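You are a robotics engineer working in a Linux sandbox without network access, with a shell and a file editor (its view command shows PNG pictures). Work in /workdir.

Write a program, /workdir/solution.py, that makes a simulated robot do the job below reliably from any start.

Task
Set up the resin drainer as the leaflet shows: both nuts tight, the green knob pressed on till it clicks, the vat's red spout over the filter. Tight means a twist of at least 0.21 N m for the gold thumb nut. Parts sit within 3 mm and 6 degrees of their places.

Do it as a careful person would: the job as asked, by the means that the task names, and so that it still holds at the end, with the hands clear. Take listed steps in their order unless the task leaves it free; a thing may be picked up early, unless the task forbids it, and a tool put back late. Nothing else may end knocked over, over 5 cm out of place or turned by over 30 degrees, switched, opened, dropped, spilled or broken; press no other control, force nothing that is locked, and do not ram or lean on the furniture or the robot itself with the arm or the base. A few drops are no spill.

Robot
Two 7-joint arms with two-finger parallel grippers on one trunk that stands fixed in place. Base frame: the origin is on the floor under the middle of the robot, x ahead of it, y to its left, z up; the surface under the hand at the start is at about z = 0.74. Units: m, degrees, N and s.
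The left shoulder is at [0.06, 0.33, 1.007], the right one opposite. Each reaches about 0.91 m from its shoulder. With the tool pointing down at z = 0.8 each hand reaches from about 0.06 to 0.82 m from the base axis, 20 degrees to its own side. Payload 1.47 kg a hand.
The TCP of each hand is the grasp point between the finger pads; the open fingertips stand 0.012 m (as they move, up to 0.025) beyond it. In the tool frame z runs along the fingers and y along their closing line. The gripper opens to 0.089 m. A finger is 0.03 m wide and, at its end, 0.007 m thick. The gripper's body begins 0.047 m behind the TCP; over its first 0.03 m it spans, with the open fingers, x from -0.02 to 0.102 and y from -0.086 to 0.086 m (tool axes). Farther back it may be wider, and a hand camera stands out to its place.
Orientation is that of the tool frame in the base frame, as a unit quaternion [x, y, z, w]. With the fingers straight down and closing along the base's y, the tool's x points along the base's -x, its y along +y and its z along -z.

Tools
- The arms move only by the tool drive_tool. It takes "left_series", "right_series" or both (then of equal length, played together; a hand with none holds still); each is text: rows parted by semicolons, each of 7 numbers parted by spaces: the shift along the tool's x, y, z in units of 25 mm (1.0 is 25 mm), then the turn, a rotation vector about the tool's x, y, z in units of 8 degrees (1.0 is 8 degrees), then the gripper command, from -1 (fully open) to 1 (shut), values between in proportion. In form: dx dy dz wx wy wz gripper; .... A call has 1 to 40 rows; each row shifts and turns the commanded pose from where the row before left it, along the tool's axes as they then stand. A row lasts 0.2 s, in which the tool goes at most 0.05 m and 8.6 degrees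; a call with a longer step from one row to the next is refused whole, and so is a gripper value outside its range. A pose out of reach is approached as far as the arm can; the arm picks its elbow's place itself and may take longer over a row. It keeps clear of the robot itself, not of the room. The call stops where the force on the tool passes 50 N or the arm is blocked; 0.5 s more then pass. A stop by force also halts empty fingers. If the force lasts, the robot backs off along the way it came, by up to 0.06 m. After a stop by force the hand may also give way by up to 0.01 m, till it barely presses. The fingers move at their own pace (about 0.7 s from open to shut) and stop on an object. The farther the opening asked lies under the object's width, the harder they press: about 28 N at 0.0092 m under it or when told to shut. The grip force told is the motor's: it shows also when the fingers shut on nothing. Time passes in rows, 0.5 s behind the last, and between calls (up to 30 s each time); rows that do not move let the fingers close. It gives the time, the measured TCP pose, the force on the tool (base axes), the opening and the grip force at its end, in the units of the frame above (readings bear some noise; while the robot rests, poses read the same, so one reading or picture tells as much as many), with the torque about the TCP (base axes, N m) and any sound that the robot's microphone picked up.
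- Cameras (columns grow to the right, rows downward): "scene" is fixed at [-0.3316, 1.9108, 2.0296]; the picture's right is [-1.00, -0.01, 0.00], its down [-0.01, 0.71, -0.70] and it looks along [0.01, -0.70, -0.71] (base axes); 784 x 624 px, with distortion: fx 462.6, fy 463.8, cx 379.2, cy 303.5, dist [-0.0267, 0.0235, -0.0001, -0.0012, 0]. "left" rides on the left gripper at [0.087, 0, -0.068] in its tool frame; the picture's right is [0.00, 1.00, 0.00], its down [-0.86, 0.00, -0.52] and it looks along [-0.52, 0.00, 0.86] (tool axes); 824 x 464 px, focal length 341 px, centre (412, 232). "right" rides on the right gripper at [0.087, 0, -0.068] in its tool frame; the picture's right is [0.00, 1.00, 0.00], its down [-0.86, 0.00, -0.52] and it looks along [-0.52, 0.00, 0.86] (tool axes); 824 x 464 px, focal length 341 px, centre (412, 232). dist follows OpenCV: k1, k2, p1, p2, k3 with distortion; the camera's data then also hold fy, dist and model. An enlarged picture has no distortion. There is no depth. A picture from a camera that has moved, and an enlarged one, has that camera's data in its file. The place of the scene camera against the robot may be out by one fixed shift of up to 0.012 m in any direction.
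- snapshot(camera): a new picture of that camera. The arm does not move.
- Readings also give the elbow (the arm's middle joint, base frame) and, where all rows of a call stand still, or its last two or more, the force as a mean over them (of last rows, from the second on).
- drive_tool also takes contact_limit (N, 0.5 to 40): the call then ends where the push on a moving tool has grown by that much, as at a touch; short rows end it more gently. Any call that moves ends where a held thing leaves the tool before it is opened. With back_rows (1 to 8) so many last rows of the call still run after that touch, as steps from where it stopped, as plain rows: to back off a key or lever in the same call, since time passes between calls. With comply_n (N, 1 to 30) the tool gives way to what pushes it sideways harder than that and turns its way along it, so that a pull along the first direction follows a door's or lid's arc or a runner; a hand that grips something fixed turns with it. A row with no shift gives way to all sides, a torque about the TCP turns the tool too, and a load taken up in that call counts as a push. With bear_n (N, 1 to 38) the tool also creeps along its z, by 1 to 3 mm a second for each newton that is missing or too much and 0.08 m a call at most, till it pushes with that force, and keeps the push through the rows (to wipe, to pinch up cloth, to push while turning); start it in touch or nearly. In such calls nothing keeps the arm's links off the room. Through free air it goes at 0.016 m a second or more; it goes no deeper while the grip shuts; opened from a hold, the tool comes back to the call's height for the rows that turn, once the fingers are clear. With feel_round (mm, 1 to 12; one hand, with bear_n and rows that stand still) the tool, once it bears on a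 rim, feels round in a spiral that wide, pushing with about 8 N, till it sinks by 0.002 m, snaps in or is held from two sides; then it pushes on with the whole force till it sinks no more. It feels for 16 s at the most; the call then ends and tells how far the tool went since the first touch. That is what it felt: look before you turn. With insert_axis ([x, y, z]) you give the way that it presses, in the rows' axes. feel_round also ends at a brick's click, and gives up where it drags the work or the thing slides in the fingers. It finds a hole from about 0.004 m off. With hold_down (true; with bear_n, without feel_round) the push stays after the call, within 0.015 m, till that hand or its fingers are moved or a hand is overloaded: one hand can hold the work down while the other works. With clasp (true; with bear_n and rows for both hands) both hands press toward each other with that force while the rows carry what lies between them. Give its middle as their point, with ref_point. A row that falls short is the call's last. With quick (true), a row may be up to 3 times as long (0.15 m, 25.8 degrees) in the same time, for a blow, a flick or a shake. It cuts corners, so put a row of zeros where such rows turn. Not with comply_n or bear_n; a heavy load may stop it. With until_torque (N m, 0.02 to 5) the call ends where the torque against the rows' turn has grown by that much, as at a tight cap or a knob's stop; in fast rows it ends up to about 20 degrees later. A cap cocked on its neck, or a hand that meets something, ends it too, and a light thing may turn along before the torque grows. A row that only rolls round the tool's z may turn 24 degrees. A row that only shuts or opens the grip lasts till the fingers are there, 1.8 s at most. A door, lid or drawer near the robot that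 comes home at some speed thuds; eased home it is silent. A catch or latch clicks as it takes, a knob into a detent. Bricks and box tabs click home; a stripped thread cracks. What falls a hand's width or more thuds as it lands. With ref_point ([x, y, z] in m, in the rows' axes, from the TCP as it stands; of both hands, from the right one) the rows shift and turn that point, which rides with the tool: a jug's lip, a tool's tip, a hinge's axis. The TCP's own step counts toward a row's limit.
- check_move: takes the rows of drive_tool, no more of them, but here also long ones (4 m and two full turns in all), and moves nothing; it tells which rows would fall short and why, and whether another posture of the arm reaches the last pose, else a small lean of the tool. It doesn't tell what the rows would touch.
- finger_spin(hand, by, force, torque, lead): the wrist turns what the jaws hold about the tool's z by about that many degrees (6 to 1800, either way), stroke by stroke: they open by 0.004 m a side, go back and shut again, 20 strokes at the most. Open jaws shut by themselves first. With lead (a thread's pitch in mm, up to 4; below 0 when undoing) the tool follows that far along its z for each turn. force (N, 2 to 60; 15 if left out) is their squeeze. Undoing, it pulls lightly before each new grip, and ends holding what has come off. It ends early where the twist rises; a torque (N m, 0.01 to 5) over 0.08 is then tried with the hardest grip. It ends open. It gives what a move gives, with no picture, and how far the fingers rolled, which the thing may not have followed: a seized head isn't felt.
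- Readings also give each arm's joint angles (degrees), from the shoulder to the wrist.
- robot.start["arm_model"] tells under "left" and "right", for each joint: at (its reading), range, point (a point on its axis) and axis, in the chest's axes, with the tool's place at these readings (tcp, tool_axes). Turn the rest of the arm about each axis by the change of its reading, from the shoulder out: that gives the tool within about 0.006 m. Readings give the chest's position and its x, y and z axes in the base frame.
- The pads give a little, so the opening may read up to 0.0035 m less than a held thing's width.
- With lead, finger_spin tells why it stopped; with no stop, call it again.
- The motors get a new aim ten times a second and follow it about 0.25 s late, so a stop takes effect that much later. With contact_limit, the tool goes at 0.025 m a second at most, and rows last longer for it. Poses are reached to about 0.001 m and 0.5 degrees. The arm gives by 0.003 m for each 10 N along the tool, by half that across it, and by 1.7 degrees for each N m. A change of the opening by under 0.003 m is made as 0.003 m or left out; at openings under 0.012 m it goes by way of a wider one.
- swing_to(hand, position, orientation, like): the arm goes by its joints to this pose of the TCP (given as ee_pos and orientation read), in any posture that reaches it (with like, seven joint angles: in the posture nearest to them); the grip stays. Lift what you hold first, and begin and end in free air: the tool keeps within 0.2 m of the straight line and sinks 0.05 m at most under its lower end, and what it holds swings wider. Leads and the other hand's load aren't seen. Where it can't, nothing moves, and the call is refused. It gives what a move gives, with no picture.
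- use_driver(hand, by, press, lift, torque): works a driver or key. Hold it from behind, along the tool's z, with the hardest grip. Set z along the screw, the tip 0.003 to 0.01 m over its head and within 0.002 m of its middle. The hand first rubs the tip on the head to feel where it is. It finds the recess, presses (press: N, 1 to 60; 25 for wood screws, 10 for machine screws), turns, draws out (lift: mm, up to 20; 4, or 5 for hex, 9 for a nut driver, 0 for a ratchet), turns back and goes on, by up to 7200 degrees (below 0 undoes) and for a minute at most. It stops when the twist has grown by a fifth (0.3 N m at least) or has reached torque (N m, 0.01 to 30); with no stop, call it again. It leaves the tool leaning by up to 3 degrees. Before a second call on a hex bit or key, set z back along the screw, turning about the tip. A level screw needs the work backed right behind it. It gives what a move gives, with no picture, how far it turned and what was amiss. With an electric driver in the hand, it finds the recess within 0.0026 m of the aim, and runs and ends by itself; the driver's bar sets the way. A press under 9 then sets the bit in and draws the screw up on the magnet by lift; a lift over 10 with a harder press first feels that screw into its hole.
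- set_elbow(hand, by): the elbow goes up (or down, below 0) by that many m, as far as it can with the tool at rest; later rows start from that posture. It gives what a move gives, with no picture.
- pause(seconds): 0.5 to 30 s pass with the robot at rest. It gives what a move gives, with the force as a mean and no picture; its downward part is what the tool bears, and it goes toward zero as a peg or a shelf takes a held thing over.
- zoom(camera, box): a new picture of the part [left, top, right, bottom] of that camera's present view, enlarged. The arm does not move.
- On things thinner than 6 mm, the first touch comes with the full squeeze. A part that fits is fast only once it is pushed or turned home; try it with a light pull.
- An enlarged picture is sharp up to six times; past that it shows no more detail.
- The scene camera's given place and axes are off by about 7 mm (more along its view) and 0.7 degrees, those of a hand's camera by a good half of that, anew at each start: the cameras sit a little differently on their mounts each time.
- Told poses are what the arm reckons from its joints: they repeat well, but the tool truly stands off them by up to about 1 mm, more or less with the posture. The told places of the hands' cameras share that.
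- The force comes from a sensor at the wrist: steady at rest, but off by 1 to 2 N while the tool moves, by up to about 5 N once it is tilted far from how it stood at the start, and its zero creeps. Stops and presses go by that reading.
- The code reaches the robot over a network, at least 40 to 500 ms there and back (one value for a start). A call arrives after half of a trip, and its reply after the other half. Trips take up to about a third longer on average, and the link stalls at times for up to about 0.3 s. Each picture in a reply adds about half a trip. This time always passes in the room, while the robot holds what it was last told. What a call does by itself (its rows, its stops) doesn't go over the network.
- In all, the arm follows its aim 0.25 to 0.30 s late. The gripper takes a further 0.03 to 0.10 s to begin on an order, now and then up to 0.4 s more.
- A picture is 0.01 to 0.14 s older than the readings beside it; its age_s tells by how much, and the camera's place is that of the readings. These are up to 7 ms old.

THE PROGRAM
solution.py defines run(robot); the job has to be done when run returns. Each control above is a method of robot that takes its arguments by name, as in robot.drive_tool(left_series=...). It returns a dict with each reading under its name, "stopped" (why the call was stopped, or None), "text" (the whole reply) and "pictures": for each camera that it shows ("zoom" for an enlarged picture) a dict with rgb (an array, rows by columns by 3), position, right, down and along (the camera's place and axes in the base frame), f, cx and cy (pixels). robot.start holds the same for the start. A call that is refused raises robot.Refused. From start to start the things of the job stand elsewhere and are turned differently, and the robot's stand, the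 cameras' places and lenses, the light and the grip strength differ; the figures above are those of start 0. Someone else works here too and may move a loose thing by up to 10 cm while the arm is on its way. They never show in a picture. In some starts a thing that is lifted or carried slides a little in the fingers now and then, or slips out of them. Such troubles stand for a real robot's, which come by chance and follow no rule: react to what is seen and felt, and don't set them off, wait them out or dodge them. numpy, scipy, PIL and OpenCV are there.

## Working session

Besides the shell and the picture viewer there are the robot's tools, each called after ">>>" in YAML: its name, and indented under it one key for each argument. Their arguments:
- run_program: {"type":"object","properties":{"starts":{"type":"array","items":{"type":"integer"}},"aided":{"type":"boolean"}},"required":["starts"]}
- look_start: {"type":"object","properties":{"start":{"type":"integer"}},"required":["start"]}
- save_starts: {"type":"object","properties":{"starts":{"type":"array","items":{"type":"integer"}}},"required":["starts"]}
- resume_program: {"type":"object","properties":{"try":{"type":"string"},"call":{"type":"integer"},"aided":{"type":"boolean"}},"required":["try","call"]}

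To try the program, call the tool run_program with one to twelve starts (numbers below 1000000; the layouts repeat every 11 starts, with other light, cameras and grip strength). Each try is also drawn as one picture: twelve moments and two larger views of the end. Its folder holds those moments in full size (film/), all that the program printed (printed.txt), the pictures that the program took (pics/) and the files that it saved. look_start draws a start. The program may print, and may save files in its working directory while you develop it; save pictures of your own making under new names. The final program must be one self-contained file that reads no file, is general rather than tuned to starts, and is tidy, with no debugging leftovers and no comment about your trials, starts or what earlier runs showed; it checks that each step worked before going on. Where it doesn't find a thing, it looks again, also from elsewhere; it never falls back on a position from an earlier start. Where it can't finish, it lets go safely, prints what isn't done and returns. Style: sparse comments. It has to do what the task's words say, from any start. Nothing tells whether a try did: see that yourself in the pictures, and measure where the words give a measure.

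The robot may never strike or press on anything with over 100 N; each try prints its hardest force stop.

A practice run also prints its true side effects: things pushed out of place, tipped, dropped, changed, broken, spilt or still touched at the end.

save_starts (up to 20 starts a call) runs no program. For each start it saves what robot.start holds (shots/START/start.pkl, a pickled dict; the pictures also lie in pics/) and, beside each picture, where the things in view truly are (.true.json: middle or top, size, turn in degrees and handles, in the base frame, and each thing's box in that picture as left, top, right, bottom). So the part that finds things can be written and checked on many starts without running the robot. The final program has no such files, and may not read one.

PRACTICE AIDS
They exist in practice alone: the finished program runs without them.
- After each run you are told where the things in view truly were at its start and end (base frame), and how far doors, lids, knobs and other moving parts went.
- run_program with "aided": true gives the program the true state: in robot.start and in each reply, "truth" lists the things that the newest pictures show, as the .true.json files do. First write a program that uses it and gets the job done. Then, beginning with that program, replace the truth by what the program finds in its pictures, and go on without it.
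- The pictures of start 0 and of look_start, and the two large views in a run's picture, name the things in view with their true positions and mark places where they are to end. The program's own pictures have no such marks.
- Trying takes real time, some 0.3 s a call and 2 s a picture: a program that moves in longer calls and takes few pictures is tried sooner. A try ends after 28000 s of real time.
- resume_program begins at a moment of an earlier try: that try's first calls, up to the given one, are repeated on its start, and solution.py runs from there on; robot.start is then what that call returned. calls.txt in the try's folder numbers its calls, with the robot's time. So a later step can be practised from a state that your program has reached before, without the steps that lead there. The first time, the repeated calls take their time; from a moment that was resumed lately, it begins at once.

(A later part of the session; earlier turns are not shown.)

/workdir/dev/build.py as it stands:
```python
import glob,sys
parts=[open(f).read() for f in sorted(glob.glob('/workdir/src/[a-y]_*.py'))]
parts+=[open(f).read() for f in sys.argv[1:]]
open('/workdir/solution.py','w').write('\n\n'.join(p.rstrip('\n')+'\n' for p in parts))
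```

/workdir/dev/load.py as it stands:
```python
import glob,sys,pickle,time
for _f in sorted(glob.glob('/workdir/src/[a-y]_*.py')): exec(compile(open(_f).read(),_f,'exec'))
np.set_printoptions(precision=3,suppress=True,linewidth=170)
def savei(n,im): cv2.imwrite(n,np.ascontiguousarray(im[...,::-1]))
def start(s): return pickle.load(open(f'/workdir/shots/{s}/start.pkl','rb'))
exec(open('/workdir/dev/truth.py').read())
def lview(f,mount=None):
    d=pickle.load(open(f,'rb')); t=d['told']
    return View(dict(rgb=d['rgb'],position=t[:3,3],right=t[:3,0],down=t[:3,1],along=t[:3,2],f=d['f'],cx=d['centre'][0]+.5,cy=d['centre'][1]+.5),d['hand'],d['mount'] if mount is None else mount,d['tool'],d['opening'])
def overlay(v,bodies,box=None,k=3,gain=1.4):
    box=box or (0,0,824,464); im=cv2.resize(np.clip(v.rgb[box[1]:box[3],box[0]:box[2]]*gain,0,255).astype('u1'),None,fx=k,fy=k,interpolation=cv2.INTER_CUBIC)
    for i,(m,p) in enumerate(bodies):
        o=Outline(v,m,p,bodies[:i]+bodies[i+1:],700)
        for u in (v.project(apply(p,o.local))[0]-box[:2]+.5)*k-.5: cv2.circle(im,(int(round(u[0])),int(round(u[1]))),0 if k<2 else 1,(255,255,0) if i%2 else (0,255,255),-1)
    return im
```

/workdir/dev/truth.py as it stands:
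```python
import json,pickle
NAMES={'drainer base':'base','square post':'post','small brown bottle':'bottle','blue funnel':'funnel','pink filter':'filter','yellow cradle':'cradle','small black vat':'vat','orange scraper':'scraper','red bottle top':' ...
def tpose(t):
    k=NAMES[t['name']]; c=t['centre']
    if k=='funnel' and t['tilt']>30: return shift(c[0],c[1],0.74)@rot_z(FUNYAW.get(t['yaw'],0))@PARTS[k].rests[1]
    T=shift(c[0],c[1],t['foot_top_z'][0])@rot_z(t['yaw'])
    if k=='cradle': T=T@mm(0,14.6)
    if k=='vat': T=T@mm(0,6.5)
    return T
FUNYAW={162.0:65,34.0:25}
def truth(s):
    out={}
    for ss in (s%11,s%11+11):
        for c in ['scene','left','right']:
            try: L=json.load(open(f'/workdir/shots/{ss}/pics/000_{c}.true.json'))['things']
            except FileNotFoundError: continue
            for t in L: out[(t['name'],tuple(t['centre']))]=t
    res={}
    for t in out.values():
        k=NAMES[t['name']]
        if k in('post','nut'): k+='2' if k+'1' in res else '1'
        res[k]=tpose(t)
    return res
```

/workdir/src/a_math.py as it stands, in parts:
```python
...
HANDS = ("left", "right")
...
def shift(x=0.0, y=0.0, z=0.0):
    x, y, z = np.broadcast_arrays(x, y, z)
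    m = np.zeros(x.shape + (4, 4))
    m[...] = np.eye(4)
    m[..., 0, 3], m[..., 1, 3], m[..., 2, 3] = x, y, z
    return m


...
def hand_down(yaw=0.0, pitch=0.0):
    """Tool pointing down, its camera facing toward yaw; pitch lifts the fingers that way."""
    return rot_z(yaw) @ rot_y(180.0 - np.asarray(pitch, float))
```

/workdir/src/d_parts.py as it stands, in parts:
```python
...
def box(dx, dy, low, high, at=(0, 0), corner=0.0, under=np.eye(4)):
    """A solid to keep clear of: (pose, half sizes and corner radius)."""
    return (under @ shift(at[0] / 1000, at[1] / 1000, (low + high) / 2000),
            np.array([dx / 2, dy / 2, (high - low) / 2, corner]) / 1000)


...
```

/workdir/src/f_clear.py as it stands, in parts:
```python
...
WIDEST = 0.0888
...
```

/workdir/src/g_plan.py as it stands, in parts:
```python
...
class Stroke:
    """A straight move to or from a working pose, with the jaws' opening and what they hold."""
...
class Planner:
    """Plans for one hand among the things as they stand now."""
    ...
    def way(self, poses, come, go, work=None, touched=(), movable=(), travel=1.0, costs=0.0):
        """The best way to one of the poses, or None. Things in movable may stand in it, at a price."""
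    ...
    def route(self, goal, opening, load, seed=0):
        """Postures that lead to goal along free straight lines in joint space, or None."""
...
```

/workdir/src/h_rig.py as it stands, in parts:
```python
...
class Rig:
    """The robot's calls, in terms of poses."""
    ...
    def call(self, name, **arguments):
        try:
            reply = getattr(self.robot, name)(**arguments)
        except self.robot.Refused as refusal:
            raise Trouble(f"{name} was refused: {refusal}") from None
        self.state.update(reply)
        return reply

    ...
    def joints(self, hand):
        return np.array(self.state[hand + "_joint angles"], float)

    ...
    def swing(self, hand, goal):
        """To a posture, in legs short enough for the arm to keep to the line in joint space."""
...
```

View /tmp/m.png

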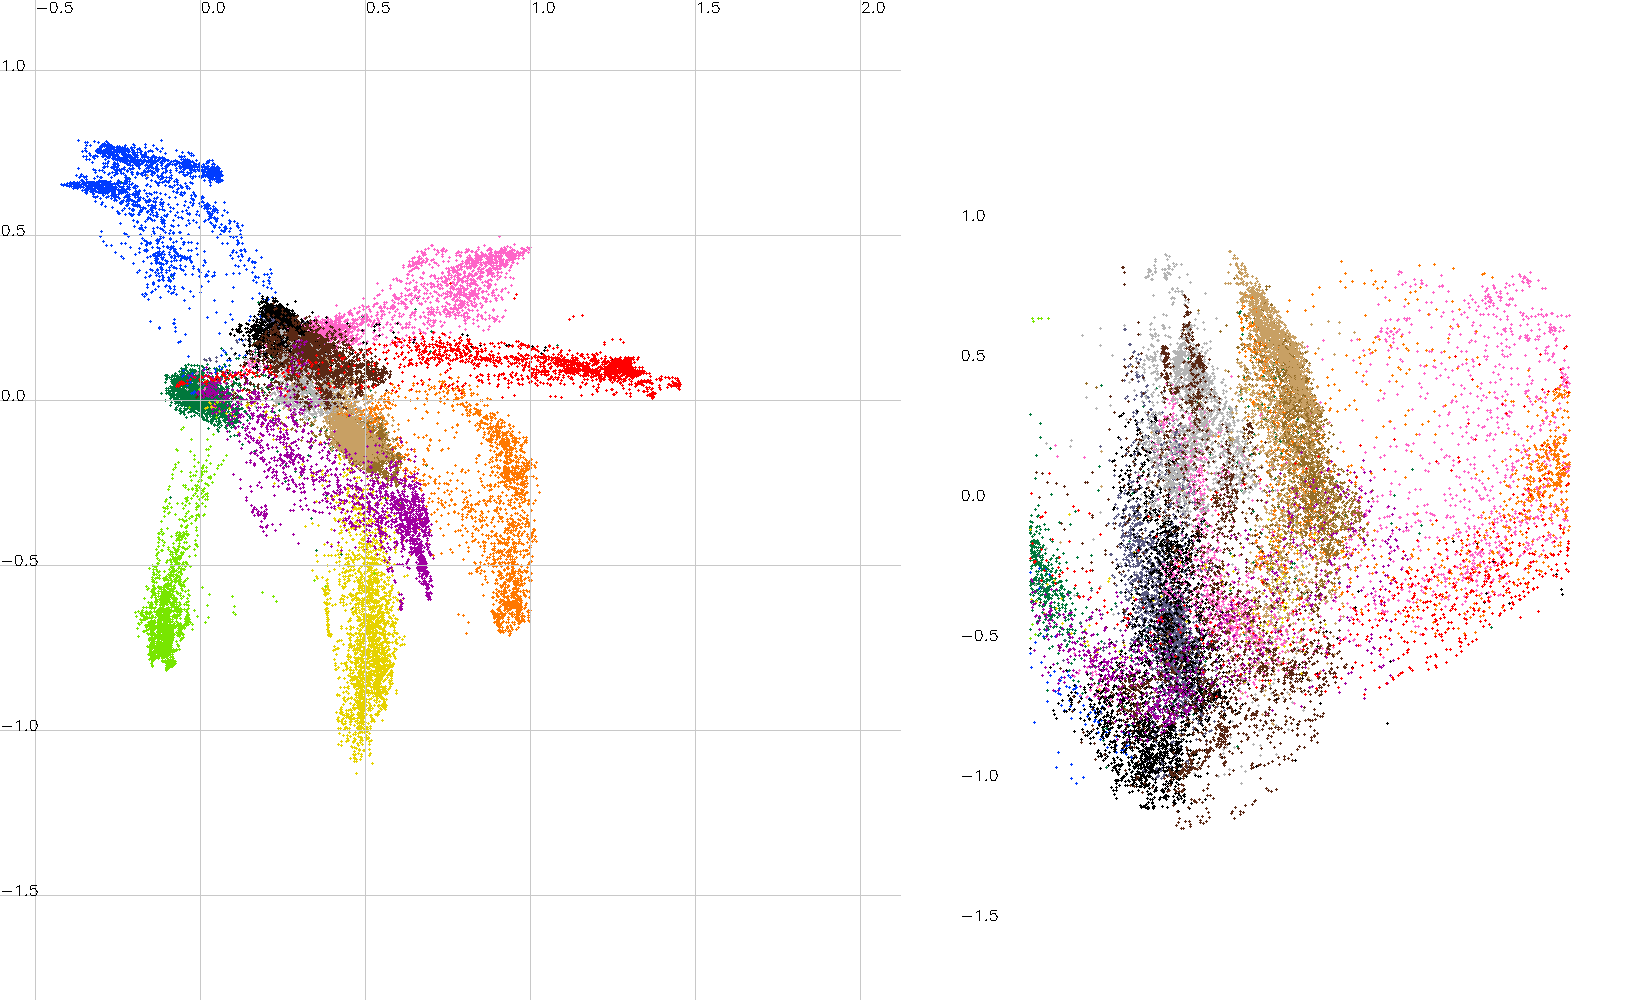

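```bash
cd /workdir && cat > /tmp/e.py <<'E'
import pickle,time
def run(robot):
    rig=Rig(robot); out=[]; t0=time.time()
    room=[box(820,1500,700,950,(620,0)),box(100,2000,0,2000,(1065,0)),box(2000,100,0,2000,(600,-600)),box(300,800,700,1020,(900,-400))]
    def keep(h,pic): out.append(dict(pic=pic,hand=h,state={k:v for k,v in rig.state.items() if k not in('pictures','text','arm_model')}))
    for h in HANDS: keep(h,robot.start['pictures'][h])
    plan=[('right',(0.40,-0.25,1.12),(0,),-12),('left',(0.68,0.05,1.12),(90,-90),-25),('left',(0.84,0.30,1.12),(180,),-31),('left',(0.44,0.36,1.12),(0,30,-30),-15),
          ('right',(0.76,-0.15,1.14),(180,),-31),('right',(0.55,-0.36,1.12),(90,-90),-25)]
    for h,p,yaws,pitch in plan:
        pl=Planner(rig,h,room,{})
        w=pl.way(shift(*p)@hand_down(np.array(yaws),pitch),Stroke(),Stroke())
        r=w and pl.route(w.joints,WIDEST,None)
        if r is None: print('no',h,p,w is None); continue
        q0=rig.joints(h); t=rig.state['clock']
        for q in r: rig.swing(h,q)
        keep(h,rig.call('snapshot',camera=h)['pictures'][h])
    pickle.dump(dict(views=out,start={k:v for k,v in robot.start.items() if k!='pictures'}),open('survey.pkl','wb'))
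    print(time.strftime('%H:%M:%S',time.gmtime(t0)),round(time.time()-t0))
E
python3 dev/build.py /tmp/e.py && cat > /tmp/a.py <<'E'
exec(open('/workdir/dev/load.py').read()); exec(open('/tmp/e.py').read())
import os; os.chdir('/tmp')
class Fake:
    Refused=ValueError
    def __init__(s,n): s.start=start(n); s.tot=0; s.q={h:np.array(s.start[h+'_joint angles']) for h in HANDS}
    def swing_to(s,hand,position,orientation,like):
        d=np.abs(s.q[hand]-like).max(); print(hand[0],round(d),end=' '); s.q[hand]=np.array(like); return {'stopped':None,hand+'_joint angles':like}
    def snapshot(s,camera): print('|',end=' '); return {'pictures':{camera:None}}
for n in range(0,20): run(Fake(n))
E
python3 /tmp/a.py
```

```text
r 15 | no left (0.68, 0.05, 1.12) True
no left (0.84, 0.3, 1.12) True
l 50 | r 168 | r 84 | 06:25:17 0
r 23 | no left (0.68, 0.05, 1.12) True
no left (0.84, 0.3, 1.12) True
l 34 | r 168 | r 84 | 06:25:17 0
r 23 | no left (0.68, 0.05, 1.12) True
no left (0.84, 0.3, 1.12) True
l 51 | r 168 | r 84 | 06:25:18 0
r 16 | no left (0.68, 0.05, 1.12) True
no left (0.84, 0.3, 1.12) True
l 27 | r 168 | r 84 | 06:25:18 0
r 34 | no left (0.68, 0.05, 1.12) True
no left (0.84, 0.3, 1.12) True
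l 28 | r 168 | r 84 | 06:25:18 0
r 25 | no left (0.68, 0.05, 1.12) True
no left (0.84, 0.3, 1.12) True
l 40 | r 168 | r 84 | 06:25:18 0
r 23 | no left (0.68, 0.05, 1.12) True
no left (0.84, 0.3, 1.12) True
l 42 | r 168 | r 84 | 06:25:18 0
r 21 | no left (0.68, 0.05, 1.12) True
no left (0.84, 0.3, 1.12) True
l 55 | r 168 | r 84 | 06:25:18 0
r 25 | no left (0.68, 0.05, 1.12) True
no left (0.84, 0.3, 1.12) True
l 44 | r 168 | r 84 | 06:25:18 0
r 22 | no left (0.68, 0.05, 1.12) True
no left (0.84, 0.3, 1.12) True
l 68 | r 168 | r 84 | 06:25:18 0
r 28 | no left (0.68, 0.05, 1.12) True
no left (0.84, 0.3, 1.12) True
l 31 | r 168 | r 84 | 06:25:18 0
r 28 | no left (0.68, 0.05, 1.12) True
no left (0.84, 0.3, 1.12) True
l 57 | r 168 | r 84 | 06:25:18 0
r 22 | no left (0.68, 0.05, 1.12) True
no left (0.84, 0.3, 1.12) True
l 53 | r 168 | r 84 | 06:25:18 0
r 21 | no left (0.68, 0.05, 1.12) True
no left (0.84, 0.3, 1.12) True
l 51 | r 168 | r 84 | 06:25:19 0
r 34 | no left (0.68, 0.05, 1.12) True
no left (0.84, 0.3, 1.12) True
l 34 | r 168 | r 84 | 06:25:19 0
r 30 | no left (0.68, 0.05, 1.12) True
no left (0.84, 0.3, 1.12) True
l 36 | r 168 | r 84 | 06:25:19 0
r 34 r 60 | no left (0.68, 0.05, 1.12) True
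no left (0.84, 0.3, 1.12) True
l 35 | r 101 r 67 | r 84 | 06:25:19 0
r 32 | no left (0.68, 0.05, 1.12) True
no left (0.84, 0.3, 1.12) True
l 28 | r 168 | r 84 | 06:25:19 0
r 15 | no left (0.68, 0.05, 1.12) True
no left (0.84, 0.3, 1.12) True
l 57 | r 168 | r 84 | 06:25:19 0
r 20 | no left (0.68, 0.05, 1.12) True
no left (0.84, 0.3, 1.12) True
l 27 | r 168 | r 84 | 06:25:19 0
```

```bash
cd /workdir && python3 - <<'E'
s=open('/tmp/e.py').read()
a=s.index("    plan=["); b=s.index("    for h,p,yaws")
s=s[:a]+"""    plan=[('left',(0.44,0.36,1.10),(0,),-15),('right',(0.40,-0.25,1.10),(0,),-15),('right',(0.60,-0.38,1.10),(90,-90),-25),('right',(0.74,-0.17,1.11),(180,),-35),('right',(0.36,-0.33,1.12),(180,150,210,120,240),0),
          ('left',(0.60,0.10,1.10),(90,-90),-25),('left',(0.77,0.30,1.10),(180,),-38)]
"""+s[b:]
open('/tmp/e.py','w').write(s)
E
python3 dev/build.py /tmp/e.py; python3 /tmp/a.py | head -12
```

```text
l 64 | r 15 | r 245 | r 70 | r 53 | l 44 l 44 | l 84 | 06:25:30 0
l 59 l 11 | r 24 | r 245 | r 70 | r 53 | l 80 l 80 l 65 | l 84 | 06:25:30 0
l 63 | r 22 | r 245 | r 70 | r 53 | l 44 l 44 | l 84 | 06:25:30 0
l 42 | r 15 | r 245 | r 70 | r 53 | l 44 l 44 | l 84 | 06:25:30 0
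l 41 | r 34 | r 245 | r 70 | r 53 | l 44 l 44 | l 84 | 06:25:30 0
l 43 | r 25 | r 245 | r 70 | r 53 | l 44 l 44 | l 84 | 06:25:31 0
l 41 | r 23 | r 245 | r 70 | r 53 | l 44 l 44 | l 84 | 06:25:31 0
l 80 | r 20 | r 245 | r 70 | r 53 | l 224 | l 84 | 06:25:31 0
l 74 | r 25 | r 245 | r 70 | r 53 | l 224 | l 84 | 06:25:31 0
l 75 | r 22 | r 245 | r 70 | r 53 | l 44 l 44 | l 84 | 06:25:31 0
l 47 | r 28 | r 245 | r 70 | r 53 | l 44 l 44 | l 84 | 06:25:31 0
l 82 | r 32 | r 245 | r 70 | r 53 | l 224 | l 84 | 06:25:31 0
```

>>> run_program:
  starts: [0,1,2,3,4,5,6,7,8,9,10]
  aided: true

```text
start 0: the program ran to its end; ended at 25 s after 15 calls; force stops 0; side effects: none; picture: runs/011_start0/film.png
truly, at the start (base frame, m): drainer base middle [0.581, -0.031, 0.761], turned -170.0 degrees; square post middle [0.686, 0.344, 0.837], turned -85.0 degrees; square post middle [0.692, 0.279, 0.837], turned -85.0 degrees; small brown bottle middle [0.667, 0.438, 0.79], turned 94.0 degrees; blue funnel middle [0.833, 0.351, 0.767], turned -92.0 degrees; pink filter middle [0.45, 0.399, 0.759], turned -104.0 degrees; yellow cradle middle [0.48, -0.299, 0.769], turned 39.0 degrees; small black vat middle [0.694, -0.259, 0.754], turned 3.0 degrees; orange scraper middle [0.628, 0.15, 0.808], turned -85.0 degrees; red bottle top middle [0.914, 0.29, 0.749], turned 10.0 degrees; wooden spindle middle [0.493, 0.109, 0.812], turned 172.0 degrees; short paper roll middle [0.468, 0.274, 0.795], turned -84.0 degrees; gold thumb nut middle [0.704, -0.437, 0.747], turned 164.0 degrees; gold thumb nut middle [0.614, -0.451, 0.747], turned -177.0 degrees; green knob middle [0.803, -0.052, 0.749], turned 52.0 degrees; wooden parts block middle [0.649, 0.25, 0.757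], turned -85.0 degrees
truly, at the end (base frame, m): drainer base middle [0.581, -0.031, 0.761], turned -170.0 degrees; square post middle [0.686, 0.344, 0.837], turned -85.0 degrees; square post middle [0.692, 0.279, 0.837], turned -85.0 degrees; small brown bottle middle [0.667, 0.438, 0.79], turned 94.0 degrees; blue funnel middle [0.833, 0.351, 0.767], turned -92.0 degrees; pink filter middle [0.45, 0.399, 0.759], turned -104.0 degrees; yellow cradle middle [0.48, -0.299, 0.769], turned 39.0 degrees; small black vat middle [0.694, -0.259, 0.754], turned 3.0 degrees; orange scraper middle [0.628, 0.15, 0.808], turned -85.0 degrees; red bottle top middle [0.914, 0.29, 0.749], turned 10.0 degrees; wooden spindle middle [0.493, 0.109, 0.812], turned 172.0 degrees; short paper roll middle [0.468, 0.274, 0.795], turned -84.0 degrees; green knob middle [0.803, -0.052, 0.749], turned 52.0 degrees; wooden parts block middle [0.649, 0.25, 0.757], turned -85.0 degrees
06:26:15 28

start 1: the program ran to its end; ended at 25 s after 17 calls; force stops 0; side effects: none; picture: runs/011_start1/film.png
truly, at the start (base frame, m): drainer base middle [0.654, -0.112, 0.761], turned -89.0 degrees; square post middle [0.599, 0.32, 0.837], turned -77.0 degrees; square post middle [0.614, 0.256, 0.837], turned -77.0 degrees; small brown bottle middle [0.743, 0.164, 0.79], turned -116.0 degrees; blue funnel middle [0.598, 0.402, 0.759], turned 162.0 degrees; pink filter middle [0.909, 0.3, 0.759], turned 156.0 degrees; yellow cradle middle [0.529, -0.397, 0.769], turned -64.0 degrees; small black vat middle [0.895, -0.112, 0.754], turned -74.0 degrees; orange scraper middle [0.568, 0.12, 0.808], turned -77.0 degrees; red bottle top middle [0.629, 0.443, 0.749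], turned 176.0 degrees; wooden spindle middle [0.798, 0.29, 0.812], turned 175.0 degrees; short paper roll middle [0.469, 0.011, 0.795], turned 30.0 degrees; gold thumb nut middle [0.668, -0.625, 0.747], turned -87.0 degrees; gold thumb nut middle [0.699, -0.414, 0.747], turned -169.0 degrees; green knob middle [0.811, 0.026, 0.749], turned -7.0 degrees
truly, at the end (base frame, m): drainer base middle [0.654, -0.112, 0.761], turned -89.0 degrees; square post middle [0.599, 0.32, 0.837], turned -77.0 degrees; square post middle [0.614, 0.256, 0.837], turned -77.0 degrees; small brown bottle middle [0.743, 0.164, 0.79], turned -116.0 degrees; blue funnel middle [0.598, 0.402, 0.759], turned 162.0 degrees; pink filter middle [0.909, 0.3, 0.759], turned 156.0 degrees; yellow cradle middle [0.529, -0.397, 0.769], turned -64.0 degrees; small black vat middle [0.895, -0.112, 0.754], turned -74.0 degrees; orange scraper middle [0.568, 0.12, 0.808], turned -77.0 degrees; red bottle top middle [0.629, 0.443, 0.749], turned 176.0 degrees; wooden spindle middle [0.798, 0.29, 0.812], turned 175.0 degrees; short paper roll middle [0.469, 0.011, 0.795], turned 30.0 degrees; gold thumb nut middle [0.668, -0.625, 0.747], turned -87.0 degrees; gold thumb nut middle [0.699, -0.414, 0.747], turned -169.0 degrees; green knob middle [0.811, 0.026, 0.749], turned -7.0 degrees; wooden parts block middle [0.576, 0.222, 0.757], turned -77.0 degrees
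06:25:57 27

start 2: the program ran to its end; ended at 23 s after 15 calls; force stops 0; side effects: none; picture: runs/011_start2/film.png
truly, at the start (base frame, m): drainer base middle [0.55, -0.006, 0.761], turned 175.0 degrees; square post middle [0.673, 0.405, 0.837], turned -90.0 degrees; square post middle [0.673, 0.34, 0.837], turned -90.0 degrees; small brown bottle middle [0.657, 0.493, 0.79], turned -93.0 degrees; blue funnel middle [0.514, 0.443, 0.767], turned 150.0 degrees; pink filter middle [0.384, 0.211, 0.759], turned -179.0 degrees; yellow cradle middle [0.498, -0.355, 0.769], turned -88.0 degrees; small black vat middle [0.664, -0.205, 0.754], turned -72.0 degrees; orange scraper middle [0.598, 0.218, 0.808], turned -90.0 degrees; red bottle top middle [0.793, 0.324, 0.749], turned 118.0 degrees; wooden spindle middle [0.496, 0.122, 0.812], turned 71.0 degrees; short paper roll middle [0.873, 0.049, 0.795], turned 110.0 degrees; gold thumb nut middle [0.598, -0.357, 0.747], turned -23.0 degrees; gold thumb nut middle [0.63, -0.419, 0.747], turned -173.0 degrees; green knob middle [0.888, 0.423, 0.749], turned -111.0 degrees; wooden parts block middle [0.628, 0.315, 0.757], turned -90.0 degrees
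truly, at the end (base frame, m): drainer base middle [0.55, -0.006, 0.761], turned 175.0 degrees; square post middle [0.673, 0.405, 0.837], turned -90.0 degrees; square post middle [0.673, 0.34, 0.837], turned -90.0 degrees; small brown bottle middle [0.657, 0.493, 0.79], turned -93.0 degrees; blue funnel middle [0.514, 0.443, 0.767], turned 150.0 degrees; pink filter middle [0.384, 0.211, 0.759], turned -179.0 degrees; yellow cradle middle [0.498, -0.355, 0.769], turned -88.0 degrees; small black vat middle [0.664, -0.205, 0.754], turned -72.0 degrees; orange scraper middle [0.598, 0.218, 0.808], turned -90.0 degrees; red bottle top middle [0.793, 0.324, 0.749], turned 118.0 degrees; wooden spindle middle [0.496, 0.122, 0.812], turned 71.0 degrees; short paper roll middle [0.873, 0.049, 0.795], turned 110.0 degrees; gold thumb nut middle [0.598, -0.357, 0.747], turned -23.0 degrees; gold thumb nut middle [0.63, -0.419, 0.747], turned -173.0 degrees; green knob middle [0.888, 0.423, 0.749], turned -111.0 degrees; wooden parts block middle [0.628, 0.315, 0.757], turned -90.0 degrees
06:26:15 27

start 3: the program ran to its end; ended at 24 s after 15 calls; force stops 0; side effects: none; picture: runs/011_start3/film.png
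truly, at the start (base frame, m): drainer base middle [0.469, -0.026, 0.761], turned 13.0 degrees; square post middle [0.675, 0.328, 0.837], turned -90.0 degrees; square post middle [0.675, 0.263, 0.837], turned -90.0 degrees; small brown bottle middle [0.88, 0.417, 0.79], turned 143.0 degrees; blue funnel middle [0.857, 0.214, 0.767], turned 21.0 degrees; pink filter middle [0.484, 0.177, 0.759], turned -99.0 degrees; yellow cradle middle [0.605, -0.307, 0.769], turned 68.0 degrees; small black vat middle [0.763, -0.01, 0.754], turned -108.0 degrees; orange scraper middle [0.6, 0.141, 0.808], turned -90.0 degrees; red bottle top middle [0.524, 0.427, 0.749], turned -32.0 degrees; wooden spindle middle [0.461, 0.318, 0.812], turned -172.0 degrees; short paper roll middle [0.758, 0.262, 0.795], turned 10.0 degrees; gold thumb nut middle [0.704, -0.509, 0.747], turned -103.0 degrees; gold thumb nut middle [0.736, -0.446, 0.747], turned 86.0 degrees; green knob middle [0.747, 0.115, 0.749], turned -13.0 degrees; wooden parts block middle [0.63, 0.238, 0.757], turned -90.0 degrees
truly, at the end (base frame, m): drainer base middle [0.469, -0.026, 0.761], turned 13.0 degrees; square post middle [0.675, 0.328, 0.837], turned -90.0 degrees; square post middle [0.675, 0.263, 0.837], turned -90.0 degrees; small brown bottle middle [0.88, 0.417, 0.79], turned 143.0 degrees; blue funnel middle [0.857, 0.214, 0.767], turned 21.0 degrees; pink filter middle [0.484, 0.177, 0.759], turned -99.0 degrees; yellow cradle middle [0.605, -0.307, 0.769], turned 68.0 degrees; small black vat middle [0.763, -0.01, 0.754], turned -108.0 degrees; orange scraper middle [0.6, 0.141, 0.808], turned -90.0 degrees; red bottle top middle [0.524, 0.427, 0.749], turned -32.0 degrees; wooden spindle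 middle [0.461, 0.318, 0.812], turned -172.0 degrees; short paper roll middle [0.758, 0.262, 0.795], turned 10.0 degrees; green knob middle [0.747, 0.115, 0.749], turned -13.0 degrees; wooden parts block middle [0.63, 0.238, 0.757], turned -90.0 degrees
06:26:14 28

start 4: the program ran to its end; ended at 20 s after 15 calls; force stops 0; side effects: none; picture: runs/011_start4/film.png
truly, at the start (base frame, m): drainer base middle [0.55, 0.09, 0.761], turned -14.0 degrees; square post middle [0.673, 0.455, 0.837], turned -90.0 degrees; square post middle [0.673, 0.39, 0.837], turned -90.0 degrees; small brown bottle middle [0.916, 0.247, 0.79], turned 89.0 degrees; blue funnel middle [0.836, 0.396, 0.767], turned 145.0 degrees; pink filter middle [0.476, 0.292, 0.759], turned -96.0 degrees; yellow cradle middle [0.43, -0.165, 0.769], turned 71.0 degrees; small black vat middle [0.698, -0.252, 0.754], turned -13.0 degrees; orange scraper middle [0.598, 0.267, 0.808], turned -90.0 degrees; red bottle top middle [0.753, 0.488, 0.749], turned 110.0 degrees; wooden spindle middle [0.67, -0.065, 0.812], turned -127.0 degrees; short paper roll middle [0.487, 0.486, 0.795], turned 174.0 degrees; gold thumb nut middle [0.747, -0.44, 0.747], turned 163.0 degrees; gold thumb nut middle [0.68, -0.428, 0.747], turned -151.0 degrees; green knob middle [0.808, 0.24, 0.749], turned 11.0 degrees; wooden parts block middle [0.628, 0.365, 0.757], turned -90.0 degrees
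truly, at the end (base frame, m): drainer base middle [0.55, 0.09, 0.761], turned -14.0 degrees; square post middle [0.673, 0.455, 0.837], turned -90.0 degrees; square post middle [0.673, 0.39, 0.837], turned -90.0 degrees; small brown bottle middle [0.916, 0.247, 0.79], turned 89.0 degrees; blue funnel middle [0.836, 0.396, 0.767], turned 145.0 degrees; pink filter middle [0.476, 0.292, 0.759], turned -96.0 degrees; yellow cradle middle [0.43, -0.165, 0.769], turned 71.0 degrees; small black vat middle [0.698, -0.252, 0.754], turned -13.0 degrees; orange scraper middle [0.598, 0.267, 0.808], turned -90.0 degrees; red bottle top middle [0.753, 0.488, 0.749], turned 110.0 degrees; wooden spindle middle [0.67, -0.065, 0.812], turned -127.0 degrees; short paper roll middle [0.487, 0.486, 0.795], turned 174.0 degrees; gold thumb nut middle [0.747, -0.44, 0.747], turned 163.0 degrees; gold thumb nut middle [0.68, -0.428, 0.747], turned -151.0 degrees; green knob middle [0.808, 0.24, 0.749], turned 11.0 degrees; wooden parts block middle [0.628, 0.365, 0.757], turned -90.0 degrees
06:26:31 22

start 5: the program ran to its end; ended at 23 s after 15 calls; force stops 0; side effects: none; picture: runs/011_start5/film.png
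truly, at the start (base frame, m): drainer base middle [0.653, 0.051, 0.761], turned -90.0 degrees; square post middle [0.684, 0.45, 0.837], turned -92.0 degrees; square post middle [0.682, 0.385, 0.837], turned -92.0 degrees; small brown bottle middle [0.492, 0.075, 0.79], turned -82.0 degrees; blue funnel middle [0.811, 0.188, 0.767], turned -51.0 degrees; pink filter middle [0.426, 0.189, 0.759], turned 1.0 degrees; yellow cradle middle [0.43, -0.144, 0.769], turned 177.0 degrees; small black vat middle [0.74, -0.198, 0.754], turned 0.0 degrees; orange scraper middle [0.602, 0.265, 0.808], turned -92.0 degrees; red bottle top middle [0.928, 0.384, 0.749], turned 24.0 degrees; wooden spindle middle [0.473, 0.378, 0.812], turned 60.0 degrees; short paper roll middle [0.616, 0.553, 0.795], turned 132.0 degrees; gold thumb nut middle [0.679, -0.374, 0.747], turned 7.0 degrees; gold thumb nut middle [0.632, -0.142, 0.747], turned 45.0 degrees; green knob middle [0.785, 0.332, 0.749], turned -14.0 degrees; wooden parts block middle [0.636, 0.362, 0.757], turned -92.0 degrees
truly, at the end (base frame, m): drainer base middle [0.653, 0.051, 0.761], turned -90.0 degrees; square post middle [0.684, 0.45, 0.837], turned -92.0 degrees; square post middle [0.682, 0.385, 0.837], turned -92.0 degrees; small brown bottle middle [0.492, 0.075, 0.79], turned -82.0 degrees; blue funnel middle [0.811, 0.188, 0.767], turned -51.0 degrees; pink filter middle [0.426, 0.189, 0.759], turned 1.0 degrees; yellow cradle middle [0.43, -0.144, 0.769], turned 177.0 degrees; small black vat middle [0.74, -0.198, 0.754], turned 0.0 degrees; orange scraper middle [0.602, 0.265, 0.808], turned -92.0 degrees; red bottle top middle [0.928, 0.384, 0.749], turned 24.0 degrees; wooden spindle middle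 [0.473, 0.378, 0.812], turned 60.0 degrees; short paper roll middle [0.616, 0.553, 0.795], turned 132.0 degrees; gold thumb nut middle [0.632, -0.142, 0.747], turned 45.0 degrees; green knob middle [0.785, 0.332, 0.749], turned -14.0 degrees; wooden parts block middle [0.636, 0.362, 0.757], turned -92.0 degrees
06:26:16 27

start 6: the program ran to its end; ended at 27 s after 15 calls; force stops 0; side effects: none; picture: runs/011_start6/film.png
truly, at the start (base frame, m): drainer base middle [0.671, 0.059, 0.761], turned -94.0 degrees; square post middle [0.673, 0.455, 0.837], turned -90.0 degrees; square post middle [0.673, 0.39, 0.837], turned -90.0 degrees; small brown bottle middle [0.913, 0.184, 0.79], turned -34.0 degrees; blue funnel middle [0.739, 0.495, 0.767], turned 87.0 degrees; pink filter middle [0.412, 0.246, 0.759], turned -161.0 degrees; yellow cradle middle [0.481, -0.26, 0.769], turned -118.0 degrees; small black vat middle [0.671, -0.199, 0.754], turned 1.0 degrees; orange scraper middle [0.598, 0.268, 0.808], turned -90.0 degrees; red bottle top middle [0.596, 0.579, 0.749], turned -169.0 degrees; wooden spindle middle [0.484, 0.424, 0.812], turned 38.0 degrees; short paper roll middle [0.897, 0.376, 0.795], turned -68.0 degrees; gold thumb nut middle [0.658, -0.456, 0.747], turned 143.0 degrees; gold thumb nut middle [0.751, -0.182, 0.747], turned -175.0 degrees; green knob middle [0.491, 0.187, 0.749], turned -15.0 degrees
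truly, at the end (base frame, m): drainer base middle [0.671, 0.059, 0.761], turned -94.0 degrees; square post middle [0.673, 0.455, 0.837], turned -90.0 degrees; square post middle [0.673, 0.39, 0.837], turned -90.0 degrees; small brown bottle middle [0.913, 0.184, 0.79], turned -34.0 degrees; blue funnel middle [0.739, 0.495, 0.767], turned 87.0 degrees; pink filter middle [0.412, 0.246, 0.759], turned -161.0 degrees; yellow cradle middle [0.481, -0.26, 0.769], turned -118.0 degrees; small black vat middle [0.671, -0.199, 0.754], turned 1.0 degrees; orange scraper middle [0.598, 0.268, 0.808], turned -90.0 degrees; red bottle top middle [0.596, 0.579, 0.749], turned -169.0 degrees; wooden spindle middle [0.484, 0.424, 0.812], turned 38.0 degrees; short paper roll middle [0.897, 0.376, 0.795], turned -68.0 degrees; gold thumb nut middle [0.751, -0.182, 0.747], turned -175.0 degrees; green knob middle [0.491, 0.187, 0.749], turned -15.0 degrees; wooden parts block middle [0.628, 0.365, 0.757], turned -90.0 degrees
06:25:59 30

start 7: the program ran to its end; ended at 22 s after 14 calls; force stops 0; side effects: none; picture: runs/011_start7/film.png
truly, at the start (base frame, m): drainer base middle [0.566, -0.056, 0.761], turned -28.0 degrees; square post middle [0.561, 0.359, 0.837], turned -88.0 degrees; square post middle [0.564, 0.294, 0.837], turned -88.0 degrees; small brown bottle middle [0.843, 0.414, 0.79], turned 58.0 degrees; blue funnel middle [0.39, 0.286, 0.759], turned 34.0 degrees; pink filter middle [0.676, 0.449, 0.759], turned -72.0 degrees; yellow cradle middle [0.426, -0.337, 0.769], turned -158.0 degrees; small black vat middle [0.7, -0.292, 0.754], turned -12.0 degrees; orange scraper middle [0.494, 0.168, 0.808], turned -88.0 degrees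; red bottle top middle [0.682, 0.368, 0.749], turned -71.0 degrees; wooden spindle middle [0.927, 0.329, 0.812], turned 158.0 degrees; short paper roll middle [0.734, 0.18, 0.795], turned 133.0 degrees; gold thumb nut middle [0.597, -0.549, 0.747], turned 103.0 degrees; gold thumb nut middle [0.676, -0.471, 0.747], turned -102.0 degrees; green knob middle [0.813, -0.024, 0.749], turned 116.0 degrees
truly, at the end (base frame, m): drainer base middle [0.566, -0.056, 0.761], turned -28.0 degrees; square post middle [0.561, 0.359, 0.837], turned -88.0 degrees; square post middle [0.564, 0.294, 0.837], turned -88.0 degrees; small brown bottle middle [0.843, 0.414, 0.79], turned 58.0 degrees; blue funnel middle [0.39, 0.286, 0.759], turned 34.0 degrees; pink filter middle [0.676, 0.449, 0.759], turned -72.0 degrees; yellow cradle middle [0.426, -0.337, 0.769], turned -158.0 degrees; small black vat middle [0.7, -0.292, 0.754], turned -12.0 degrees; orange scraper middle [0.494, 0.168, 0.808], turned -88.0 degrees; red bottle top middle [0.682, 0.368, 0.749], turned -71.0 degrees; wooden spindle middle [0.927, 0.329, 0.812], turned 158.0 degrees; short paper roll middle [0.734, 0.18, 0.795], turned 133.0 degrees; green knob middle [0.813, -0.024, 0.749], turned 116.0 degrees; wooden parts block middle [0.52, 0.267, 0.757], turned -88.0 degrees
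06:25:59 26

start 8: the program ran to its end; ended at 22 s after 14 calls; force stops 0; side effects: none; picture: runs/011_start8/film.png
truly, at the start (base frame, m): drainer base middle [0.518, -0.156, 0.761], turned -175.0 degrees; square post middle [0.701, 0.208, 0.837], turned -97.0 degrees; square post middle [0.694, 0.143, 0.837], turned -97.0 degrees; small brown bottle middle [0.49, 0.197, 0.79], turned -87.0 degrees; blue funnel middle [0.507, 0.107, 0.767], turned 168.0 degrees; pink filter middle [0.649, 0.392, 0.759], turned -12.0 degrees; yellow cradle middle [0.526, -0.465, 0.769], turned -104.0 degrees; small black vat middle [0.71, -0.376, 0.754], turned -4.0 degrees; orange scraper middle [0.605, 0.03, 0.808], turned -97.0 degrees; red bottle top middle [0.918, 0.275, 0.749], turned -114.0 degrees; wooden spindle middle [0.809, 0.028, 0.812], turned 58.0 degrees; short paper roll middle [0.9, 0.094, 0.795], turned -128.0 degrees; gold thumb nut middle [0.652, -0.558, 0.747], turned -114.0 degrees; gold thumb nut middle [0.667, -0.493, 0.747], turned -150.0 degrees; green knob middle [0.735, -0.137, 0.749], turned -5.0 degrees
truly, at the end (base frame, m): drainer base middle [0.518, -0.156, 0.761], turned -175.0 degrees; square post middle [0.701, 0.208, 0.837], turned -97.0 degrees; square post middle [0.694, 0.143, 0.837], turned -97.0 degrees; small brown bottle middle [0.49, 0.197, 0.79], turned -87.0 degrees; blue funnel middle [0.507, 0.107, 0.767], turned 168.0 degrees; pink filter middle [0.649, 0.392, 0.759], turned -12.0 degrees; yellow cradle middle [0.526, -0.465, 0.769], turned -104.0 degrees; small black vat middle [0.71, -0.376, 0.754], turned -4.0 degrees; orange scraper middle [0.605, 0.03, 0.808], turned -97.0 degrees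; red bottle top middle [0.918, 0.275, 0.749], turned -114.0 degrees; wooden spindle middle [0.809, 0.028, 0.812], turned 58.0 degrees; short paper roll middle [0.9, 0.094, 0.795], turned -128.0 degrees; green knob middle [0.735, -0.137, 0.749], turned -5.0 degrees; wooden parts block middle [0.646, 0.124, 0.757], turned -97.0 degrees
06:26:34 22

start 9: the program ran to its end; ended at 23 s after 15 calls; force stops 0; side effects: none; picture: runs/011_start9/film.png
truly, at the start (base frame, m): drainer base middle [0.467, -0.081, 0.761], turned -15.0 degrees; square post middle [0.69, 0.281, 0.837], turned -81.0 degrees; square post middle [0.699, 0.217, 0.837], turned -81.0 degrees; small brown bottle middle [0.693, -0.062, 0.79], turned -166.0 degrees; blue funnel middle [0.728, 0.358, 0.767], turned -107.0 degrees; pink filter middle [0.478, 0.262, 0.759], turned -49.0 degrees; yellow cradle middle [0.427, -0.365, 0.769], turned -148.0 degrees; small black vat middle [0.702, -0.391, 0.754], turned -14.0 degrees; orange scraper middle [0.644, 0.084, 0.808], turned -81.0 degrees; red bottle top middle [0.495, 0.132, 0.749], turned 94.0 degrees; wooden spindle middle [0.769, -0.007, 0.812], turned -22.0 degrees; short paper roll middle [0.831, 0.334, 0.795], turned -174.0 degrees; gold thumb nut middle [0.651, -0.245, 0.747], turned -28.0 degrees; gold thumb nut middle [0.589, -0.616, 0.747], turned 64.0 degrees; green knob middle [0.818, 0.101, 0.749], turned 89.0 degrees; wooden parts block middle [0.659, 0.185, 0.757], turned -81.0 degrees
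truly, at the end (base frame, m): drainer base middle [0.467, -0.081, 0.761], turned -15.0 degrees; square post middle [0.69, 0.281, 0.837], turned -81.0 degrees; square post middle [0.699, 0.217, 0.837], turned -81.0 degrees; small brown bottle middle [0.693, -0.062, 0.79], turned -166.0 degrees; blue funnel middle [0.728, 0.358, 0.767], turned -107.0 degrees; pink filter middle [0.478, 0.262, 0.759], turned -49.0 degrees; yellow cradle middle [0.427, -0.365, 0.769], turned -148.0 degrees; small black vat middle [0.702, -0.391, 0.754], turned -14.0 degrees; orange scraper middle [0.644, 0.084, 0.808], turned -81.0 degrees; red bottle top middle [0.495, 0.132, 0.749], turned 94.0 degrees; wooden spindle middle [0.769, -0.007, 0.812], turned -22.0 degrees; short paper roll middle [0.831, 0.334, 0.795], turned -174.0 degrees; gold thumb nut middle [0.651, -0.245, 0.747], turned -28.0 degrees; green knob middle [0.818, 0.101, 0.749], turned 89.0 degrees; wooden parts block middle [0.659, 0.185, 0.757], turned -81.0 degrees
06:26:33 23

start 10: the program ran to its end; ended at 23 s after 15 calls; force stops 0; side effects: none; picture: runs/011_start10/film.png
truly, at the start (base frame, m): drainer base middle [0.598, -0.002, 0.761], turned -10.0 degrees; square post middle [0.692, 0.454, 0.837], turned -92.0 degrees; square post middle [0.689, 0.389, 0.837], turned -92.0 degrees; small brown bottle middle [0.712, 0.176, 0.79], turned -48.0 degrees; blue funnel middle [0.503, 0.448, 0.767], turned -122.0 degrees; pink filter middle [0.539, 0.178, 0.759], turned -163.0 degrees; yellow cradle middle [0.458, -0.187, 0.769], turned 0.0 degrees; small black vat middle [0.684, -0.22, 0.754], turned 179.0 degrees; orange scraper middle [0.609, 0.269, 0.808], turned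 -92.0 degrees; red bottle top middle [0.909, 0.315, 0.749], turned -44.0 degrees; wooden spindle middle [0.842, 0.106, 0.812], turned 85.0 degrees; short paper roll middle [0.849, 0.528, 0.795], turned -51.0 degrees; gold thumb nut middle [0.517, -0.343, 0.747], turned 6.0 degrees; gold thumb nut middle [0.594, -0.33, 0.747], turned -178.0 degrees; green knob middle [0.764, 0.301, 0.749], turned 169.0 degrees; wooden parts block middle [0.643, 0.366, 0.757], turned -92.0 degrees
truly, at the end (base frame, m): drainer base middle [0.598, -0.002, 0.761], turned -10.0 degrees; square post middle [0.692, 0.454, 0.837], turned -92.0 degrees; square post middle [0.689, 0.389, 0.837], turned -92.0 degrees; small brown bottle middle [0.712, 0.176, 0.79], turned -48.0 degrees; blue funnel middle [0.503, 0.448, 0.767], turned -122.0 degrees; pink filter middle [0.539, 0.178, 0.759], turned -163.0 degrees; yellow cradle middle [0.458, -0.187, 0.769], turned 0.0 degrees; small black vat middle [0.684, -0.22, 0.754], turned 179.0 degrees; orange scraper middle [0.609, 0.269, 0.808], turned -92.0 degrees; red bottle top middle [0.909, 0.315, 0.749], turned -44.0 degrees; wooden spindle middle [0.842, 0.106, 0.812], turned 85.0 degrees; short paper roll middle [0.849, 0.528, 0.795], turned -51.0 degrees; gold thumb nut middle [0.517, -0.343, 0.747], turned 6.0 degrees; green knob middle [0.764, 0.301, 0.749], turned 169.0 degrees; wooden parts block middle [0.643, 0.366, 0.757], turned -92.0 degrees
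06:25:54 26
```

```bash
cd /workdir; ls runs; cat runs/011*/printed.txt
```

```text
002_start0
003_start0
004_start0
005_start0
006_start0
007_start0
008_start0
009_start0
010_start0
011_start0
011_start1
011_start10
011_start2
011_start3
011_start4
011_start5
011_start6
011_start7
011_start8
011_start9
06:26:15 28
06:25:57 27
06:25:54 26
06:26:15 27
06:26:14 28
06:26:31 22
06:26:16 27
06:25:59 30
06:25:59 26
06:26:34 22
06:26:33 23
```

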